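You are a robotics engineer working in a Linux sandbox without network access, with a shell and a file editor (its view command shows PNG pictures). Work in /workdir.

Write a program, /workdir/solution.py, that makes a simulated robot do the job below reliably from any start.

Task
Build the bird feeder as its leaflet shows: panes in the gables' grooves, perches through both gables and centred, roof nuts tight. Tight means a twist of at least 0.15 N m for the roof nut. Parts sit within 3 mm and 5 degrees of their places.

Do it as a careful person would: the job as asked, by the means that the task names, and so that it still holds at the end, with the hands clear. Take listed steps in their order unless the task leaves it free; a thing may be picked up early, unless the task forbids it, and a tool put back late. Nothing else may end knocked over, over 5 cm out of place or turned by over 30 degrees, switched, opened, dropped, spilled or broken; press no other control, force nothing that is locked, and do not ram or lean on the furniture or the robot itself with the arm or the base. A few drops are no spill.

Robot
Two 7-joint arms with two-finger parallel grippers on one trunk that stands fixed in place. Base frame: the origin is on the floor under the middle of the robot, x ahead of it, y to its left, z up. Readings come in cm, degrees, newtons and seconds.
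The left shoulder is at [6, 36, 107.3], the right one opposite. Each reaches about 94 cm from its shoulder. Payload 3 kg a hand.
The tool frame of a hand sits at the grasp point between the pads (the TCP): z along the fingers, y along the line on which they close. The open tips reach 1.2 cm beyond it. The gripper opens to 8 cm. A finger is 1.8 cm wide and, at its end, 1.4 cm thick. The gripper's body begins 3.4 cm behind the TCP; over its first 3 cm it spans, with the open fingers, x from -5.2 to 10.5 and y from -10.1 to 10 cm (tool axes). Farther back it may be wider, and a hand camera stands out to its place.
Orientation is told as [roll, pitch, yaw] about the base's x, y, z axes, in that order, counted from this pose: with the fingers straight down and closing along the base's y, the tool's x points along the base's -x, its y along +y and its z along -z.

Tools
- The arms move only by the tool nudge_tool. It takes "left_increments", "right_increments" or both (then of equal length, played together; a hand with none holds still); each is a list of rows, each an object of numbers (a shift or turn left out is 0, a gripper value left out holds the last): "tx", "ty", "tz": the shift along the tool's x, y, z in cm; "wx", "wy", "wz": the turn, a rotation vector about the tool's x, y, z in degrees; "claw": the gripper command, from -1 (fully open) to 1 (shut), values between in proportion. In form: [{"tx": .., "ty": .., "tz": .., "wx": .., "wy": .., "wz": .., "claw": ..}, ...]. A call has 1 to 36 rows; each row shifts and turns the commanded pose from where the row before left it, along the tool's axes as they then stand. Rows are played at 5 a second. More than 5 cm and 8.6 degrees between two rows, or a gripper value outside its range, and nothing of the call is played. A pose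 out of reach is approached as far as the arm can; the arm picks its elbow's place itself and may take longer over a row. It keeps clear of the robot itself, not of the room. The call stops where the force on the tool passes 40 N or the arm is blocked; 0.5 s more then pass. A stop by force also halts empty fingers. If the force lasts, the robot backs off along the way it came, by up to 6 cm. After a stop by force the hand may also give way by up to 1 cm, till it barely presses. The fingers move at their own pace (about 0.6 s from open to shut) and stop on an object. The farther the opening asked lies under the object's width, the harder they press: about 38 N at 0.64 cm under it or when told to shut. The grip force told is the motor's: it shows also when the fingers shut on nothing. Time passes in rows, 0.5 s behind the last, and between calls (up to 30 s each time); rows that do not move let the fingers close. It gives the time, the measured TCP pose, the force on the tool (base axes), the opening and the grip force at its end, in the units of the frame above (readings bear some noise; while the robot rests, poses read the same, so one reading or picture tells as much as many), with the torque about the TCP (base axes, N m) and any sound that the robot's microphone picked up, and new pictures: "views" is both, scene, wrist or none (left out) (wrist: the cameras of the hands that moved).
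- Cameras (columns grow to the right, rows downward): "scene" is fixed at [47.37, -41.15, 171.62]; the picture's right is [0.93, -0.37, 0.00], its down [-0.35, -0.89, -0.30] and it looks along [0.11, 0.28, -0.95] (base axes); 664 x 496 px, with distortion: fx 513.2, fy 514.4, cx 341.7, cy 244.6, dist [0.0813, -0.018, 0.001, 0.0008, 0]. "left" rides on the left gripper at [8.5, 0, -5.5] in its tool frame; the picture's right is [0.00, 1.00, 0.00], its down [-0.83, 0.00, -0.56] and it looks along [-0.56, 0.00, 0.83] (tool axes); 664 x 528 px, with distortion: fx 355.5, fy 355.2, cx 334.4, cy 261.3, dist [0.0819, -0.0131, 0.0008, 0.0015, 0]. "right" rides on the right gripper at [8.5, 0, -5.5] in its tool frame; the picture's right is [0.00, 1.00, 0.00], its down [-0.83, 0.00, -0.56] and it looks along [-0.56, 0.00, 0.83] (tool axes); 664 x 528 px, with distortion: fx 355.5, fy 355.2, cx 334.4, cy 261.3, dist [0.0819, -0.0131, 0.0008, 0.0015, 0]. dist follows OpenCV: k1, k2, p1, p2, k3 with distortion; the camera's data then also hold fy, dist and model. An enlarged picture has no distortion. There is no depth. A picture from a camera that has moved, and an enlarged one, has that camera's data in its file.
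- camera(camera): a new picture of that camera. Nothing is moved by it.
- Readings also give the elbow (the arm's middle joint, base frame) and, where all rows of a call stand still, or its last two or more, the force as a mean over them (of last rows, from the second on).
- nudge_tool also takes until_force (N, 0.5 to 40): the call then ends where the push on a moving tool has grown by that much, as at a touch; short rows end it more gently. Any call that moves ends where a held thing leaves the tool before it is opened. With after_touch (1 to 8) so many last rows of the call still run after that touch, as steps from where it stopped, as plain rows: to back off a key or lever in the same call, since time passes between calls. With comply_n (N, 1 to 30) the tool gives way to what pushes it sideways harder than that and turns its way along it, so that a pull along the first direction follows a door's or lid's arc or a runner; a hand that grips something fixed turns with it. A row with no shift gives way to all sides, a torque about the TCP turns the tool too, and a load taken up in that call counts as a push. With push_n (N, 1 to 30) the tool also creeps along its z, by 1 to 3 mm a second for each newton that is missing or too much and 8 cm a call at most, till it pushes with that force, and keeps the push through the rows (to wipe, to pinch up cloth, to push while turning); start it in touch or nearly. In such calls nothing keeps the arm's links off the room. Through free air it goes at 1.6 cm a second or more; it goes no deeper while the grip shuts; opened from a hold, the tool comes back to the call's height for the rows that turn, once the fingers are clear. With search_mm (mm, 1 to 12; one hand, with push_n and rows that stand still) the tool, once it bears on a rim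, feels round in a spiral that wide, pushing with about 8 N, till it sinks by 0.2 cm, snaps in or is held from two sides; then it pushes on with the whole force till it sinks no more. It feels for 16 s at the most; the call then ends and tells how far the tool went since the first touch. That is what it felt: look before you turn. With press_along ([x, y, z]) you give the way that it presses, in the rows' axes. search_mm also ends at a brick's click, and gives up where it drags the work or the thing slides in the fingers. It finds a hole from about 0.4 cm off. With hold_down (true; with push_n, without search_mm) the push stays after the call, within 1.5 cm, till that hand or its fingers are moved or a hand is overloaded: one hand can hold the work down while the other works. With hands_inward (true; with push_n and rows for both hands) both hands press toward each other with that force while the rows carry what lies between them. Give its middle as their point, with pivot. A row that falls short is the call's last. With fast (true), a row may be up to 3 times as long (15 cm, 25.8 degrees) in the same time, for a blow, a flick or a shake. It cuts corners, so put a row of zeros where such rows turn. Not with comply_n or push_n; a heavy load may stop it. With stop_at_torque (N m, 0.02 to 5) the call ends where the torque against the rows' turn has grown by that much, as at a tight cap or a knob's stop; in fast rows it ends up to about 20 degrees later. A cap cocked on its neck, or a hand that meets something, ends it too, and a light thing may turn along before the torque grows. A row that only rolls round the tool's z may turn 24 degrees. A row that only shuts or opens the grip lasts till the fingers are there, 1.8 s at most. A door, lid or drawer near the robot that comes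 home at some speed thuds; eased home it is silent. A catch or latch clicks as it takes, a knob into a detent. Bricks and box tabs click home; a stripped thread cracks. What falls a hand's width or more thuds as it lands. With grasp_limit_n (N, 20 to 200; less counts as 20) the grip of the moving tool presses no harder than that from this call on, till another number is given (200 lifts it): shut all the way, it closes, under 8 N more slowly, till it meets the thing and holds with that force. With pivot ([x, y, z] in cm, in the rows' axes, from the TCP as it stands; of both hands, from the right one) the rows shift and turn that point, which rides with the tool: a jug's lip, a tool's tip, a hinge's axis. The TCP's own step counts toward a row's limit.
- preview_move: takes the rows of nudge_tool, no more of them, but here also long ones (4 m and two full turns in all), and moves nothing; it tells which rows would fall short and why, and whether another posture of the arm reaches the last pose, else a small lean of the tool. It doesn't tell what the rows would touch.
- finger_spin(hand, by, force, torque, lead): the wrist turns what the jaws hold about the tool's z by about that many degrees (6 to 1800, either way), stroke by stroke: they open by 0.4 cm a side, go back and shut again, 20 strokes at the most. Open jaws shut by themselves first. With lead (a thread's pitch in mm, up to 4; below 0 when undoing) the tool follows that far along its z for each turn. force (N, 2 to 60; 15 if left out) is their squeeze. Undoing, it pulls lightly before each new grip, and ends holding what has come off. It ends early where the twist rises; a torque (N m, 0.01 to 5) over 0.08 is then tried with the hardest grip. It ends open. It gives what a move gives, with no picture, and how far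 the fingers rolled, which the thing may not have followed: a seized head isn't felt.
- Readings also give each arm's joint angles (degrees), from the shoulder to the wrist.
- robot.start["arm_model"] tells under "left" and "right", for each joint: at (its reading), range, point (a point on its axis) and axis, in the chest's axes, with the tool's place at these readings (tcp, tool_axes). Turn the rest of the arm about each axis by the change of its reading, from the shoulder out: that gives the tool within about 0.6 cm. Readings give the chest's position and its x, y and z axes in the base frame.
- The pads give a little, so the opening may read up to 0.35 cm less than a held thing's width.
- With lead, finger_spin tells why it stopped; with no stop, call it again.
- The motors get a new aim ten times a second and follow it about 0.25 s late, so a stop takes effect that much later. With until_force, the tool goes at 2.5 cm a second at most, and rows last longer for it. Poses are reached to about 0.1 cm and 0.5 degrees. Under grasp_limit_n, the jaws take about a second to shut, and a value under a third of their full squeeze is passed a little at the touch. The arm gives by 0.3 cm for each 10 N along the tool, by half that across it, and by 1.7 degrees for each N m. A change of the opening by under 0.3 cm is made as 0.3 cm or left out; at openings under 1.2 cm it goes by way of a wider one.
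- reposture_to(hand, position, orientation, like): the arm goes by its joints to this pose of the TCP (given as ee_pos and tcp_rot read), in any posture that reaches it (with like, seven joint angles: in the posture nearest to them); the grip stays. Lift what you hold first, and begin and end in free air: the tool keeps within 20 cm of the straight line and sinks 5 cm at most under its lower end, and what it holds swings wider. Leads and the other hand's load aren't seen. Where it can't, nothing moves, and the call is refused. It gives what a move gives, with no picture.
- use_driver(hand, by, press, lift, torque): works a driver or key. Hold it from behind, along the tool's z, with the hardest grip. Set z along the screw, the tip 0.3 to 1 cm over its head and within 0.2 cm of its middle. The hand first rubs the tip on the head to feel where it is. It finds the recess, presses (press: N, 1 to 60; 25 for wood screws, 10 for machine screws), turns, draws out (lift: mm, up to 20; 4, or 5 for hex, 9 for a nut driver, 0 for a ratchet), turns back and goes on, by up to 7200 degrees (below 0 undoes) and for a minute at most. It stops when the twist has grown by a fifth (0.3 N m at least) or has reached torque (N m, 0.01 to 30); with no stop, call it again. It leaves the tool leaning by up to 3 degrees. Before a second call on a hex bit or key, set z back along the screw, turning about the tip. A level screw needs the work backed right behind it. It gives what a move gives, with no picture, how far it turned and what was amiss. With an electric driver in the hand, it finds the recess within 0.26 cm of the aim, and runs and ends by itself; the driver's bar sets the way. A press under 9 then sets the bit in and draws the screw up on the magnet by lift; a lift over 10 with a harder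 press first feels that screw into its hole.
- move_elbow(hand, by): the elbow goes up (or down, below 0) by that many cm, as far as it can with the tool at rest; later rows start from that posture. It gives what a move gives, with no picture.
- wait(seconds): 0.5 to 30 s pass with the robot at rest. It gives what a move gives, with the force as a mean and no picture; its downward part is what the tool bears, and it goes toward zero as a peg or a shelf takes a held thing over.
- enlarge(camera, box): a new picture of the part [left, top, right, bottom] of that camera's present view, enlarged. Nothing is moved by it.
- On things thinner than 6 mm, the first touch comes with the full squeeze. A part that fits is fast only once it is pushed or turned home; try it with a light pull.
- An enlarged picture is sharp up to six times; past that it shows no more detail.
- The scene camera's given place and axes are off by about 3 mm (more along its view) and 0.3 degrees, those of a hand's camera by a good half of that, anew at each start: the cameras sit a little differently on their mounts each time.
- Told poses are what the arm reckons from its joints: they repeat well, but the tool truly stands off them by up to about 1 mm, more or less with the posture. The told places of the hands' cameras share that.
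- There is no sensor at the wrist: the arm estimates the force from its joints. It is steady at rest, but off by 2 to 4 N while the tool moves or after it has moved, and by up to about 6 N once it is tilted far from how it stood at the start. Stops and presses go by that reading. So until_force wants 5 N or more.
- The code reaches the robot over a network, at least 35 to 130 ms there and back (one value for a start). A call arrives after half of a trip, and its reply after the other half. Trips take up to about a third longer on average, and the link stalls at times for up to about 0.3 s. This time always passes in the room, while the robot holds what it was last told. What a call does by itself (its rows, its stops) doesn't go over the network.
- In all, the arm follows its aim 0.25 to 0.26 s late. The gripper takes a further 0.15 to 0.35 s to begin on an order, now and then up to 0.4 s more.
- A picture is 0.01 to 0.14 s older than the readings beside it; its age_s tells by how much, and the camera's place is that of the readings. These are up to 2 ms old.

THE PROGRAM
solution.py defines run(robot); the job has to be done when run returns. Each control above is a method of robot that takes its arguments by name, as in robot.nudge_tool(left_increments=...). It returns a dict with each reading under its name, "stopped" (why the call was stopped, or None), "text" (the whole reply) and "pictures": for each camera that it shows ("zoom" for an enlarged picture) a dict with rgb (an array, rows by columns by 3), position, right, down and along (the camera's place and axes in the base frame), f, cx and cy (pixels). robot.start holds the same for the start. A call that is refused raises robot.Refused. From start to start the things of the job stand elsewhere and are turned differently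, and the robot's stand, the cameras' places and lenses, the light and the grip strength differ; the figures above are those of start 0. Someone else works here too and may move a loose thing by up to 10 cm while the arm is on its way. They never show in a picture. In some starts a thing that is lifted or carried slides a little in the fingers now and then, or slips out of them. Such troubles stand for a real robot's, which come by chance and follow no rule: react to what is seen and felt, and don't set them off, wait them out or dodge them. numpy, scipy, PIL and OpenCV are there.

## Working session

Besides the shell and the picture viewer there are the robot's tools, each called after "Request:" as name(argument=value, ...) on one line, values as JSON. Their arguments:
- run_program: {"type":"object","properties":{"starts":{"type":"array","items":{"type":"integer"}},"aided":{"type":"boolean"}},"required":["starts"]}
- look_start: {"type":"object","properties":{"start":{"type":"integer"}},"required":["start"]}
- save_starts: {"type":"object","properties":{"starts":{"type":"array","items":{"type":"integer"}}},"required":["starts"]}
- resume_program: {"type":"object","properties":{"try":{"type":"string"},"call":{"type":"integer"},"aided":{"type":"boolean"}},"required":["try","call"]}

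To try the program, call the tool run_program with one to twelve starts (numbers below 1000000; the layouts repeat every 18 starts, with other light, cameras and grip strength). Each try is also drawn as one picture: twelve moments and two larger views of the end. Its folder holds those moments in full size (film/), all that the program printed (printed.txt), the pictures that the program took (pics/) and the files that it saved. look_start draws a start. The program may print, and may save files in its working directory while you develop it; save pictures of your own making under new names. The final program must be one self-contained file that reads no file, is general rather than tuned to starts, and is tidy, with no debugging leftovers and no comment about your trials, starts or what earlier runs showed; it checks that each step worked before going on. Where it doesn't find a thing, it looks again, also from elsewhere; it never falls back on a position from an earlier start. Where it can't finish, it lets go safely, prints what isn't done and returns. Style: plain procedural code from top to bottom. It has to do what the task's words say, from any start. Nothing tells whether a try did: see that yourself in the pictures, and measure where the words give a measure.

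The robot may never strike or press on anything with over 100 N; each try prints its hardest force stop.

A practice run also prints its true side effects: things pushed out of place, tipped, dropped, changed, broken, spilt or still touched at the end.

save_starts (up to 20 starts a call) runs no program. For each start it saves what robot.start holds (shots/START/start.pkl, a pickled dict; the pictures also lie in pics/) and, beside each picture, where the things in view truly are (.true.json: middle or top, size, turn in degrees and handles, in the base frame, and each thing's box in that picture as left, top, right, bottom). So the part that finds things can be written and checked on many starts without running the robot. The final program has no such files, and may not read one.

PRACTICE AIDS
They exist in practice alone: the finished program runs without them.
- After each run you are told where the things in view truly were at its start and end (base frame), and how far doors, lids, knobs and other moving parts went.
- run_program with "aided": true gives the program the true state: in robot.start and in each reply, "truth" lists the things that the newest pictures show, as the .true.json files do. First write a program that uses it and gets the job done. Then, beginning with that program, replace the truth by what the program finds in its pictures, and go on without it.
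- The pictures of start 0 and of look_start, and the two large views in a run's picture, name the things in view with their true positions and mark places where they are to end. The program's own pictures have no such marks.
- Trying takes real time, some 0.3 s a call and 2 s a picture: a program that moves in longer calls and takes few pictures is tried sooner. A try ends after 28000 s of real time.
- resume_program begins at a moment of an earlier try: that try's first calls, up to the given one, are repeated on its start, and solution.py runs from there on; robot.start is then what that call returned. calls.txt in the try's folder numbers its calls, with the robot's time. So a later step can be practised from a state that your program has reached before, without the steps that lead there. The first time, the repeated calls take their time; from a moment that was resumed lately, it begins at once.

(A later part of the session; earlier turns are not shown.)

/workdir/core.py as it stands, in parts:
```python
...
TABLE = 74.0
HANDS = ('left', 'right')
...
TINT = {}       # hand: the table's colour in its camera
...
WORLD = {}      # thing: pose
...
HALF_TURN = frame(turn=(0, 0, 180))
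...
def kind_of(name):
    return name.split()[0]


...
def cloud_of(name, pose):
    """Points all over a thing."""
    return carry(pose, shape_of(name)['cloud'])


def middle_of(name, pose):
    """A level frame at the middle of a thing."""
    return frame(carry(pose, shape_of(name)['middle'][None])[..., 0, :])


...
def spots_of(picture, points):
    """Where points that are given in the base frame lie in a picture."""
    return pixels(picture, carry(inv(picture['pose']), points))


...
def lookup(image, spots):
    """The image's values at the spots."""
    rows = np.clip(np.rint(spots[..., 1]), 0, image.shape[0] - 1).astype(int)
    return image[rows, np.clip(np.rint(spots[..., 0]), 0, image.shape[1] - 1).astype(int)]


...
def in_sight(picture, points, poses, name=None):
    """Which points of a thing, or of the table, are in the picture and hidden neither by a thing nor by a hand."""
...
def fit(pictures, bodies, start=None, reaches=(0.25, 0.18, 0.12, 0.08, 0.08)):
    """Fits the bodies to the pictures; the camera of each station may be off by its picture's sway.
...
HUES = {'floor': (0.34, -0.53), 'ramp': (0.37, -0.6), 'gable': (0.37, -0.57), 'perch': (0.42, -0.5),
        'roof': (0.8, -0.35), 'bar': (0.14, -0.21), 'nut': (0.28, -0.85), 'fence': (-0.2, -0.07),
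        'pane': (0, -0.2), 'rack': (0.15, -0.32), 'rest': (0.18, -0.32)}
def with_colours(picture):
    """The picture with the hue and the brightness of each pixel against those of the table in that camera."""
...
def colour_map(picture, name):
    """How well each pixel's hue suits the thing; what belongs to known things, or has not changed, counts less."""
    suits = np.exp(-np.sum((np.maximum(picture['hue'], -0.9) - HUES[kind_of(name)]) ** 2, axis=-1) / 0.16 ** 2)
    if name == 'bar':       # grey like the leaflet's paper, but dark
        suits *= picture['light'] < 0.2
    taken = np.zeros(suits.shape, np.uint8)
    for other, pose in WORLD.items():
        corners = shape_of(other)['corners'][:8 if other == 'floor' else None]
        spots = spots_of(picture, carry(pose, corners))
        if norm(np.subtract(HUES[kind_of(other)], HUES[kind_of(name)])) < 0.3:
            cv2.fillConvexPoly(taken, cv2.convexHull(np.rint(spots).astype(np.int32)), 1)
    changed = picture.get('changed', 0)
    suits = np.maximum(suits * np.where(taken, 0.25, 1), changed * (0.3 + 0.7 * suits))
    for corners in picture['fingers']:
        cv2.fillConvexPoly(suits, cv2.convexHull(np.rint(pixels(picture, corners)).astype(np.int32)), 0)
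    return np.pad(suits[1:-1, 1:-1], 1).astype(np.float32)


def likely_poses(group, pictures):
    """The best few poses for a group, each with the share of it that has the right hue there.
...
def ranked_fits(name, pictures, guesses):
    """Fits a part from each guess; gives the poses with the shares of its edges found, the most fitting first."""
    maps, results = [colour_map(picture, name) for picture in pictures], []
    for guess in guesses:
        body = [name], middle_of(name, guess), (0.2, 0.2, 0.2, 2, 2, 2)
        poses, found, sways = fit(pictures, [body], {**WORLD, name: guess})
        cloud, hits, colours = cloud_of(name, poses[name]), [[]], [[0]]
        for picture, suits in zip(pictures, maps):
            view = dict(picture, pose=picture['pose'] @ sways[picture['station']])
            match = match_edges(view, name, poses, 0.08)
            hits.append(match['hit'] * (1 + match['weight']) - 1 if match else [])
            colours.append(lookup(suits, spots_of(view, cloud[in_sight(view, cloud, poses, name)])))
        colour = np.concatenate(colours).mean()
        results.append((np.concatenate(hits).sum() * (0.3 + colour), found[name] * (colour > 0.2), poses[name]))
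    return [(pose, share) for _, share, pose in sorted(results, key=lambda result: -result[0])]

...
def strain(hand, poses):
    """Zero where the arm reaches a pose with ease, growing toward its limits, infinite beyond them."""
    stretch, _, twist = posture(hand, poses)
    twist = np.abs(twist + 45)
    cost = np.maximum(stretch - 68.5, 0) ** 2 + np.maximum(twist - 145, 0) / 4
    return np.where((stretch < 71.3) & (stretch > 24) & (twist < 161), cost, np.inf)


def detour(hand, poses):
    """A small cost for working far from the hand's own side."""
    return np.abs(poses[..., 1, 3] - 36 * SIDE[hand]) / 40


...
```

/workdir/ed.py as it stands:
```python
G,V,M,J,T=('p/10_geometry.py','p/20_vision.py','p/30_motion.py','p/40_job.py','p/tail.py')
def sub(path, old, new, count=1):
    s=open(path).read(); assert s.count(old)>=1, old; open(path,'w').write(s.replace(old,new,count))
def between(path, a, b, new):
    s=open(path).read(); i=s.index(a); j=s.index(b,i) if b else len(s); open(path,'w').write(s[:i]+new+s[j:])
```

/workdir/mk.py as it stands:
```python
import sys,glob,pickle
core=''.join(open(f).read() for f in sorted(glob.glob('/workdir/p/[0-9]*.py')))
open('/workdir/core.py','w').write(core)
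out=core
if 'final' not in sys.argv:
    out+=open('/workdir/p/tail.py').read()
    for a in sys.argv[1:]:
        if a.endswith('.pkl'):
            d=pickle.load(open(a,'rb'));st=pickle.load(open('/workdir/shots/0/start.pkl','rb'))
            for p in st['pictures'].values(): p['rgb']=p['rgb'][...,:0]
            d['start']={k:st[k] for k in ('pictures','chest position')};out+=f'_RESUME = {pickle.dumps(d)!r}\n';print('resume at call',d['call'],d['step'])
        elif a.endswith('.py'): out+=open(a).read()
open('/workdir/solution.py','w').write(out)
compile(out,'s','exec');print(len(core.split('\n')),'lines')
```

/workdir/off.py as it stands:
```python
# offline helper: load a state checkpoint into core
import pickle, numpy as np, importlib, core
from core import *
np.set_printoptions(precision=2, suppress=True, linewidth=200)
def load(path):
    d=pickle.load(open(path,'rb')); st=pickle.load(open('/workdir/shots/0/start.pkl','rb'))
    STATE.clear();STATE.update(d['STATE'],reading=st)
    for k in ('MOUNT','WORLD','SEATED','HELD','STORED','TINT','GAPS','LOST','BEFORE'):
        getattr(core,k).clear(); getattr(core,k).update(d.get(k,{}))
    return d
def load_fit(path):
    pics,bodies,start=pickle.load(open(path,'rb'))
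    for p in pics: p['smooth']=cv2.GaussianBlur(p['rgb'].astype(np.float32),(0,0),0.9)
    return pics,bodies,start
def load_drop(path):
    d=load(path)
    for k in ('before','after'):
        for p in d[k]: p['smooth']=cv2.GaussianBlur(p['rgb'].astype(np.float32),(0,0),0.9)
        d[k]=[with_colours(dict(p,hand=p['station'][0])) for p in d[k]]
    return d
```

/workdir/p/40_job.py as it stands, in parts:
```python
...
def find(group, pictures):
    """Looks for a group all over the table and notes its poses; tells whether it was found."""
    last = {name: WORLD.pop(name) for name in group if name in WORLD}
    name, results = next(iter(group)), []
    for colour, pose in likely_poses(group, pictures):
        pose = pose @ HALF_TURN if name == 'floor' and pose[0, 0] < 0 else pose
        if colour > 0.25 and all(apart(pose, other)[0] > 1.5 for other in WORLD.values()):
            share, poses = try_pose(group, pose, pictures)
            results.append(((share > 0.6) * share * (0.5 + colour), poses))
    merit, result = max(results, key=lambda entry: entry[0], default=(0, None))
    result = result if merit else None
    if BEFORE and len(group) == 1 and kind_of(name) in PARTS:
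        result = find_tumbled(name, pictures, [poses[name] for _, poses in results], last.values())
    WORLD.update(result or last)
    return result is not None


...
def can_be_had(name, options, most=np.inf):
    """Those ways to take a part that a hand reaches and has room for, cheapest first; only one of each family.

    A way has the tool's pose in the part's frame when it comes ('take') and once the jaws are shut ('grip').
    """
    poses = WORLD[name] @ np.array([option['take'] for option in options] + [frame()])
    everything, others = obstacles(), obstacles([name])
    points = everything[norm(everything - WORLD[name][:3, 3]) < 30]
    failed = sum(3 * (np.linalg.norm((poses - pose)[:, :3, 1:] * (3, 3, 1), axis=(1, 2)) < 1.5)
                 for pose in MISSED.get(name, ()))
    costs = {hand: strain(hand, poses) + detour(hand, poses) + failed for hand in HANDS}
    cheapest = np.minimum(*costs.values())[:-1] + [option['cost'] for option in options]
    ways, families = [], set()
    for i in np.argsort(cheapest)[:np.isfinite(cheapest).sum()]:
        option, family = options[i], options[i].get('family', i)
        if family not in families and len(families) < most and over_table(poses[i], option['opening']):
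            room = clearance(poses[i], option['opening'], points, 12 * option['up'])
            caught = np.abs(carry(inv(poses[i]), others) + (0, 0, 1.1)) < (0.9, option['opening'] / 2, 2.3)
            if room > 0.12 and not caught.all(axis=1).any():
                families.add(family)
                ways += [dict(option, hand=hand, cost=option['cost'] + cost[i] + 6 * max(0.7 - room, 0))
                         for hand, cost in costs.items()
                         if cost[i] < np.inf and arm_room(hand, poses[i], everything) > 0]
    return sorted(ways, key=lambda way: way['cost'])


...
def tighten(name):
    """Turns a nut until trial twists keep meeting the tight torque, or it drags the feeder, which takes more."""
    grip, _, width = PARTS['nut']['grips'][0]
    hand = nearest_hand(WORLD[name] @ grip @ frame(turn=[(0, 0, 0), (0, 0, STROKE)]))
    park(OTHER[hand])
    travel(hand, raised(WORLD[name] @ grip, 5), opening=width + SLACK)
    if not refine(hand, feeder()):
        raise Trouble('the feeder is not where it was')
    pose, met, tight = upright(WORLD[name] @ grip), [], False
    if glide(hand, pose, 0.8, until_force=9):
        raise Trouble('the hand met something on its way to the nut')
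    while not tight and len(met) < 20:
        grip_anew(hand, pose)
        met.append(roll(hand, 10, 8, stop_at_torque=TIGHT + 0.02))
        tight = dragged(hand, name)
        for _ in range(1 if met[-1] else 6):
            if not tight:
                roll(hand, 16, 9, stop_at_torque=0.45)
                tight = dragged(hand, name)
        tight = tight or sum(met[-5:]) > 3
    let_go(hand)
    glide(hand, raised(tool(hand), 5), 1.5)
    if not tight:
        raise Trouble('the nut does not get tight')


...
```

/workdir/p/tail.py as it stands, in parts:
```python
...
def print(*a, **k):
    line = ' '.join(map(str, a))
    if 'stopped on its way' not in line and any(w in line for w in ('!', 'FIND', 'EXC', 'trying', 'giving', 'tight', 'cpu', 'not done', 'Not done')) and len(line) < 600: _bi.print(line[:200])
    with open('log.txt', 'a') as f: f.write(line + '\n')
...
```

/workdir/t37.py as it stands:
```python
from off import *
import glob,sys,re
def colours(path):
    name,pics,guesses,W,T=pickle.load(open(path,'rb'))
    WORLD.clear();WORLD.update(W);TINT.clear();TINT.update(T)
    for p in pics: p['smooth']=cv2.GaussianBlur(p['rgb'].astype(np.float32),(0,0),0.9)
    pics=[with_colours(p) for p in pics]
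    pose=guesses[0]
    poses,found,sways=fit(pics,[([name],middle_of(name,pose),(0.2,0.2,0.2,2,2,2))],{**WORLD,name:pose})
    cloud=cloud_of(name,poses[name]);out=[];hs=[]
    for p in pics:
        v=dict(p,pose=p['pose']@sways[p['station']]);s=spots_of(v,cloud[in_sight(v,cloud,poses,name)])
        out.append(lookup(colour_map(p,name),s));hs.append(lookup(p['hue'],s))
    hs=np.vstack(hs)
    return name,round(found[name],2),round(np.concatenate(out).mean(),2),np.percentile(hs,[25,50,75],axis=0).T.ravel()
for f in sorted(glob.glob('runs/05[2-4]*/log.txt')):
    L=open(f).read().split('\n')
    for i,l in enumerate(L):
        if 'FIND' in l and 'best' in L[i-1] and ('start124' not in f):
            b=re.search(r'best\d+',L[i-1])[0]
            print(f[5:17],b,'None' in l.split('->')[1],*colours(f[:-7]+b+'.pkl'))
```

```bash
cd /workdir && cp -r p src/p_1250 && cat > e1.py <<'EOF'
from ed import *
sub(V, """    suits = np.exp(-np.sum((np.maximum(picture['hue'], -0.9) - HUES[kind_of(name)]) ** 2, axis=-1) / 0.16 ** 2)
    if name == 'bar':       # grey like the leaflet's paper, but dark
        suits *= picture['light'] < 0.2
""", """    suits = np.exp(-np.sum((np.maximum(picture['hue'], -0.9) - HUES[kind_of(name)]) ** 2, axis=-1) / 0.16 ** 2)
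    if name == 'bar':       # grey like the leaflet's paper, but dark
        suits *= picture['light'] < 0.2
    if kind_of(name) == 'nut':      # brass glares in pale yellow
        suits = np.maximum(suits, 0.7 * (picture['smooth'][..., 1] > 225) * (picture['hue'][..., 1] < -0.4))
""")
sub(V, "found[name] * (colour > 0.2), poses[name]))", "found[name] * (colour > 0.12), poses[name]))")
sub(J, """    costs = {hand: strain(hand, poses) + detour(hand, poses) + failed for hand in HANDS}
""", """    spans = np.array([option['opening'] / 2 + 1.45 for option in options] + [0])
    tips = poses[:, 2] @ (0, 0, 1.2, 1) - 0.9 * np.abs(poses[:, 2, 0]) - spans * np.abs(poses[:, 2, 1])
    scraping = 10 * np.maximum(TABLE + 0.12 - tips, 0)
    costs = {hand: strain(hand, poses) + detour(hand, poses) + failed + scraping for hand in HANDS}
""")
sub(J, """    for colour, pose in likely_poses(group, pictures):
        pose = pose @ HALF_TURN""", """    candidates = likely_poses(group, pictures)
    if len(group) > 1 and name in last:
        candidates.append((max([colour for colour, _ in candidates], default=0.5), last[name]))
    for colour, pose in candidates:
        pose = pose @ HALF_TURN""")
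sub(J, "tight = tight or sum(met[-5:]) > 3", "tight = tight or sum(met[1:][-5:]) > 3")
EOF
python e1.py && python mk.py && cat > t38.py <<'EOF'
from off import *
import glob
exec(open('t37.py').read().split('for f in sorted')[0])
for f in sorted(glob.glob('runs/05[2-4]*/best*.pkl')):
    name=pickle.load(open(f,'rb'))[0]
    if 'nut' in name: print(f[5:],*colours(f))
EOF
timeout 550 python t38.py
```

```text
2172 lines
052_start113/best083.pkl nut 1 0.96 0.26 [ 0.09  0.21  0.26 -0.78 -0.5  -0.19]
052_start113/best084.pkl nut 1 0.92 0.27 [ 0.11  0.19  0.24 -0.82 -0.48 -0.2 ]
052_start113/best085.pkl nut 1 0.92 0.27 [ 0.11  0.19  0.24 -0.82 -0.48 -0.2 ]
054_start127/best016.pkl nut 2 0.95 0.19 [ 0.08  0.12  0.22 -0.73 -0.42 -0.19]
054_start127/best017.pkl nut 2 0.48 0.2 [ 0.05  0.08  0.21 -0.72 -0.48 -0.04]
054_start127/best018.pkl nut 2 0.93 0.23 [ 0.08  0.14  0.2  -0.76 -0.47 -0.2 ]
054_start127/best019.pkl nut 2 0.93 0.1 [ 0.08  0.1   0.12 -0.66 -0.47 -0.36]
054_start127/best020.pkl nut 2 0.96 0.22 [ 0.08  0.12  0.22 -0.71 -0.46 -0.28]
054_start127/best021.pkl nut 2 0.37 0.27 [ 0.01  0.08  0.21 -0.78 -0.51 -0.01]
054_start127/best022.pkl nut 2 0.94 0.24 [ 0.07  0.15  0.22 -0.75 -0.47 -0.17]
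054_start127/best027.pkl nut 2 0.96 0.16 [ 0.08  0.11  0.21 -0.66 -0.41 -0.17]
054_start127/best028.pkl nut 2 0.53 0.2 [ 0.05  0.1   0.21 -0.71 -0.48 -0.04]
054_start127/best029.pkl nut 2 0.95 0.23 [ 0.08  0.13  0.21 -0.77 -0.47 -0.2 ]
054_start127/best030.pkl nut 2 0.76 0.24 [ 0.16  0.17  0.18 -0.33 -0.32 -0.3 ]
054_start127/best031.pkl nut 2 0.44 0.0 [ 0.16  0.17  0.18 -0.33 -0.32 -0.3 ]
054_start127/best032.pkl nut 2 0.55 0.0 [ 0.17  0.18  0.19 -0.34 -0.32 -0.3 ]
054_start127/best033.pkl nut 2 0.96 0.22 [ 0.08  0.12  0.2  -0.76 -0.45 -0.23]
054_start127/best034.pkl nut 2 0.93 0.22 [ 0.08  0.14  0.23 -0.73 -0.4  -0.17]
054_start127/best035.pkl nut 2 0.93 0.22 [ 0.08  0.14  0.23 -0.73 -0.4  -0.16]
054_start127/best139.pkl nut 2 0.98 0.35 [ 0.08  0.08  0.21 -0.58 -0.4  -0.35]
054_start127/best140.pkl nut 2 0.93 0.22 [ 0.07  0.14  0.21 -0.84 -0.42 -0.18]
054_start127/best141.pkl nut 2 0.94 0.24 [ 0.08  0.14  0.2  -0.87 -0.43 -0.17]
054_start128/best014.pkl nut 2 0.82 0.5 [ 0.14  0.22  0.25 -0.77 -0.56 -0.26]
054_start128/best015.pkl nut 2 0.87 0.24 [ 0.14  0.19  0.27 -0.77 -0.45 -0.22]
054_start128/best016.pkl nut 2 0.9 0.28 [ 0.11  0.2   0.29 -0.82 -0.46 -0.17]
054_start131/best077.pkl nut 1 0.93 0.39 [ 0.26  0.27  0.28 -0.65 -0.61 -0.55]
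054_start131/best078.pkl nut 1 0.9 0.23 [ 0.09  0.16  0.23 -0.74 -0.32 -0.15]
054_start131/best079.pkl nut 1 0.91 0.25 [ 0.11  0.17  0.23 -0.73 -0.41 -0.18]
054_start132/best089.pkl nut 1 0.93 0.4 [ 0.12  0.15  0.18 -0.63 -0.48 -0.29]
054_start132/best090.pkl nut 1 0.89 0.24 [ 0.1   0.17  0.22 -0.77 -0.4  -0.15]
054_start132/best091.pkl nut 1 0.9 0.22 [ 0.09  0.17  0.22 -0.73 -0.47 -0.14]
054_start134/best014.pkl nut 1 0.66 0.44 [ 0.1   0.22  0.28 -0.69 -0.41 -0.18]
054_start134/best015.pkl nut 1 0.54 0.37 [ 0.05  0.22  0.35 -1.06 -0.83 -0.06]
054_start134/best016.pkl nut 1 0.48 0.33 [ 0.04  0.24  0.34 -1.05 -0.66 -0.04]
054_start134/best055.pkl nut 1 0.9 0.45 [ 0.15  0.19  0.23 -0.74 -0.56 -0.33]
054_start134/best056.pkl nut 1 0.92 0.25 [ 0.12  0.18  0.25 -0.79 -0.43 -0.2 ]
054_start134/best057.pkl nut 1 0.91 0.28 [ 0.12  0.17  0.25 -0.8  -0.41 -0.19]
```

```bash
cd /workdir && cat > t39.py <<'EOF'
from off import *
for f in ['runs/054_start127/best018.pkl','runs/054_start127/best019.pkl','runs/054_start132/best091.pkl']:
    name,pics,guesses,W,T=pickle.load(open(f,'rb'))
    WORLD.clear();WORLD.update(W);TINT.clear();TINT.update(T)
    for p in pics: p['smooth']=cv2.GaussianBlur(p['rgb'].astype(np.float32),(0,0),0.9)
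    pics=[with_colours(p) for p in pics]
    pose=guesses[0]
    poses,found,sways=fit(pics,[([name],middle_of(name,pose),(0.2,0.2,0.2,2,2,2))],{**WORLD,name:pose})
    cloud=cloud_of(name,poses[name])
    for p in pics:
        v=dict(p,pose=p['pose']@sways[p['station']]);s=spots_of(v,cloud[in_sight(v,cloud,poses,name)])
        if len(s)==0: continue
        o=np.argsort(lookup(p['light'],s))[::max(len(s)//8,1)]
        print(f,len(s))
        print(np.hstack([lookup(p['smooth'],s),lookup(p['hue'],s),lookup(p['light'],s)[:,None],lookup(colour_map(p,name),s)[:,None]])[o])
EOF
python t39.py
```

```text
runs/054_start127/best018.pkl 52
[[ 37.03  21.86   2.76   0.49  -1.21  -1.76   0.17]
 [ 64.18  60.14  48.12   0.13  -0.39  -0.77   0.  ]
 [ 80.36  68.38  40.06   0.22  -0.65  -0.72   0.2 ]
 [ 74.83  74.08  78.15   0.09  -0.14  -0.52   0.  ]
 [ 87.32  81.68  77.48   0.14  -0.24  -0.45   0.  ]
 [143.6  130.27  57.88   0.17  -0.93  -0.24   0.56]
 [139.21 133.75 110.13   0.11  -0.37  -0.04   0.  ]
 [217.44 201.91 100.52   0.15  -0.85   0.2    0.5 ]
 [253.56 237.2   96.88   0.14  -1.04   0.29   0.7 ]]
runs/054_start127/best018.pkl 51
[[ 48.41  16.72   1.57   0.9   -1.14  -1.78   0.  ]
 [ 68.36  57.06  36.37   0.24  -0.57  -0.85   0.05]
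 [ 77.33  62.07  42.98   0.27  -0.51  -0.74   0.01]
 [114.14  84.2   36.67   0.36  -0.92  -0.57   0.72]
 [ 75.69  71.94  72.66   0.12  -0.18  -0.55   0.  ]
 [ 85.66  88.23 100.79   0.05  -0.07  -0.35   0.  ]
 [141.75 142.35 140.17   0.07  -0.21   0.06   0.  ]
 [182.04 167.2  102.99   0.16  -0.65   0.09   0.11]
 [254.49 254.63 141.65   0.08  -0.75   0.43   0.7 ]]
runs/054_start127/best018.pkl 50
[[ 45.81  24.05   5.02   0.59  -1.09  -1.61   0.02]
 [ 56.62  54.76  55.29   0.11  -0.18  -0.8    0.  ]
 [ 74.27  64.87  56.92   0.2   -0.31  -0.66   0.  ]
 [ 70.39  69.14  68.18   0.09  -0.2   -0.6    0.  ]
 [114.55  96.95  44.93   0.23  -0.88  -0.47   0.89]
 [120.96 107.03  78.71   0.19  -0.47  -0.26   0.  ]
 [105.71 110.54 127.14   0.03  -0.06  -0.15   0.  ]
 [144.2  148.92 149.52   0.05  -0.19   0.1    0.  ]
 [253.31 253.9  120.11   0.07  -0.91   0.38   0.7 ]]
runs/054_start127/best019.pkl 53
[[ 61.67  53.46  34.79   0.2   -0.55  -0.91   0.03]
 [ 71.37  71.24  77.45   0.08  -0.12  -0.55   0.  ]
 [ 78.97  79.83  89.15   0.07  -0.09  -0.44   0.  ]
 [ 90.25  90.01  99.22   0.08  -0.1   -0.33   0.  ]
 [143.27 137.36  83.25   0.12  -0.66  -0.11   0.08]
 [156.97 152.65 113.25   0.1   -0.47   0.04   0.  ]
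 [165.44 166.98 139.2    0.07  -0.36   0.15   0.  ]
 [180.57 180.59 143.37   0.08  -0.41   0.22   0.  ]
 [219.82 219.09 150.15   0.08  -0.55   0.36   0.01]]
runs/054_start132/best091.pkl 51
[[ 26.51  17.4    1.33   0.45  -1.18  -1.7    0.3 ]
 [ 43.94  49.18  54.79   0.05  -0.08  -0.66   0.  ]
 [ 54.16  55.98  53.37   0.11  -0.22  -0.57   0.  ]
 [ 56.37  64.68  77.51   0.02  -0.01  -0.41   0.  ]
 [ 68.27  74.15  79.27   0.07  -0.11  -0.3    0.  ]
 [ 69.37  78.76  91.39   0.03  -0.04  -0.24   0.  ]
 [108.88 106.66  99.21   0.16  -0.24   0.02   0.  ]
 [137.68 128.37 108.18   0.21  -0.34   0.18   0.  ]
 [231.78 188.    68.13   0.34  -1.12   0.32   0.78]]
runs/054_start132/best091.pkl 52
[[ 25.43  25.44  25.43   0.14  -0.18  -1.2    0.  ]
 [ 43.28  40.15  23.13   0.2   -0.61  -0.96   0.09]
 [ 65.19  51.91  16.32   0.34  -1.08  -0.85   0.78]
 [ 61.11  60.16  57.33   0.16  -0.22  -0.49   0.  ]
 [105.89  94.61  41.76   0.25  -0.9   -0.28   0.87]
 [106.84 102.75  59.35   0.18  -0.67  -0.15   0.19]
 [114.16 119.65 118.38   0.1   -0.19   0.12   0.  ]
 [158.16 150.73  81.34   0.19  -0.75   0.18   0.48]
 [216.08 210.34 122.63   0.17  -0.69   0.52   0.22]]
runs/054_start132/best091.pkl 52
[[ 61.62  43.83   8.96   0.44  -1.29  -1.03   0.35]
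 [ 57.93  49.06  24.98   0.29  -0.72  -0.8    0.53]
 [ 66.2   60.31  44.13   0.22  -0.45  -0.55   0.  ]
 [ 59.87  64.94  70.66   0.07  -0.1   -0.42   0.  ]
 [ 67.77  73.58  81.04   0.07  -0.09  -0.3    0.  ]
 [118.95 108.18  46.93   0.23  -0.92  -0.17   0.82]
 [125.91 130.01 122.35   0.11  -0.23   0.19   0.  ]
 [147.42 150.96 132.82   0.12  -0.3    0.31   0.  ]
 [254.83 237.79 113.05   0.21  -0.88   0.58   0.78]]
```

```bash
cd /workdir && cat > e2.py <<'EOF'
from ed import *
sub(V, """    if kind_of(name) == 'nut':      # brass glares in pale yellow
        suits = np.maximum(suits, 0.7 * (picture['smooth'][..., 1] > 225) * (picture['hue'][..., 1] < -0.4))
""", "")
sub(V, """    maps, results = [colour_map(picture, name) for picture in pictures], []
    for guess in guesses:""", """    maps, results = [colour_map(picture, name) for picture in pictures], []
    needed = 0.08 if kind_of(name) == 'nut' else 0.2        # of its hue; brass glares and mirrors
    for guess in guesses:""")
sub(V, "found[name] * (colour > 0.12), poses[name]))", "found[name] * (colour > needed), poses[name]))")
EOF
python e2.py && python mk.py && diff -r src/p_1250 p; awk 'length>120' core.py | wc -l
```

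```text
2171 lines
diff -r src/p_1250/20_vision.py p/20_vision.py
376a377
>     needed = 0.08 if kind_of(name) == 'nut' else 0.2        # of its hue; brass glares and mirrors
387c388
<         results.append((np.concatenate(hits).sum() * (0.3 + colour), found[name] * (colour > 0.2), poses[name]))
---
>         results.append((np.concatenate(hits).sum() * (0.3 + colour), found[name] * (colour > needed), poses[name]))
diff -r src/p_1250/40_job.py p/40_job.py
230c230,233
<     for colour, pose in likely_poses(group, pictures):
---
>     candidates = likely_poses(group, pictures)
>     if len(group) > 1 and name in last:
>         candidates.append((max([colour for colour, _ in candidates], default=0.5), last[name]))
>     for colour, pose in candidates:
318c321,324
<     costs = {hand: strain(hand, poses) + detour(hand, poses) + failed for hand in HANDS}
---
>     spans = np.array([option['opening'] / 2 + 1.45 for option in options] + [0])
>     tips = poses[:, 2] @ (0, 0, 1.2, 1) - 0.9 * np.abs(poses[:, 2, 0]) - spans * np.abs(poses[:, 2, 1])
>     scraping = 10 * np.maximum(TABLE + 0.12 - tips, 0)
>     costs = {hand: strain(hand, poses) + detour(hand, poses) + failed + scraping for hand in HANDS}
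931c937
<         tight = tight or sum(met[-5:]) > 3
---
>         tight = tight or sum(met[1:][-5:]) > 3
0
```

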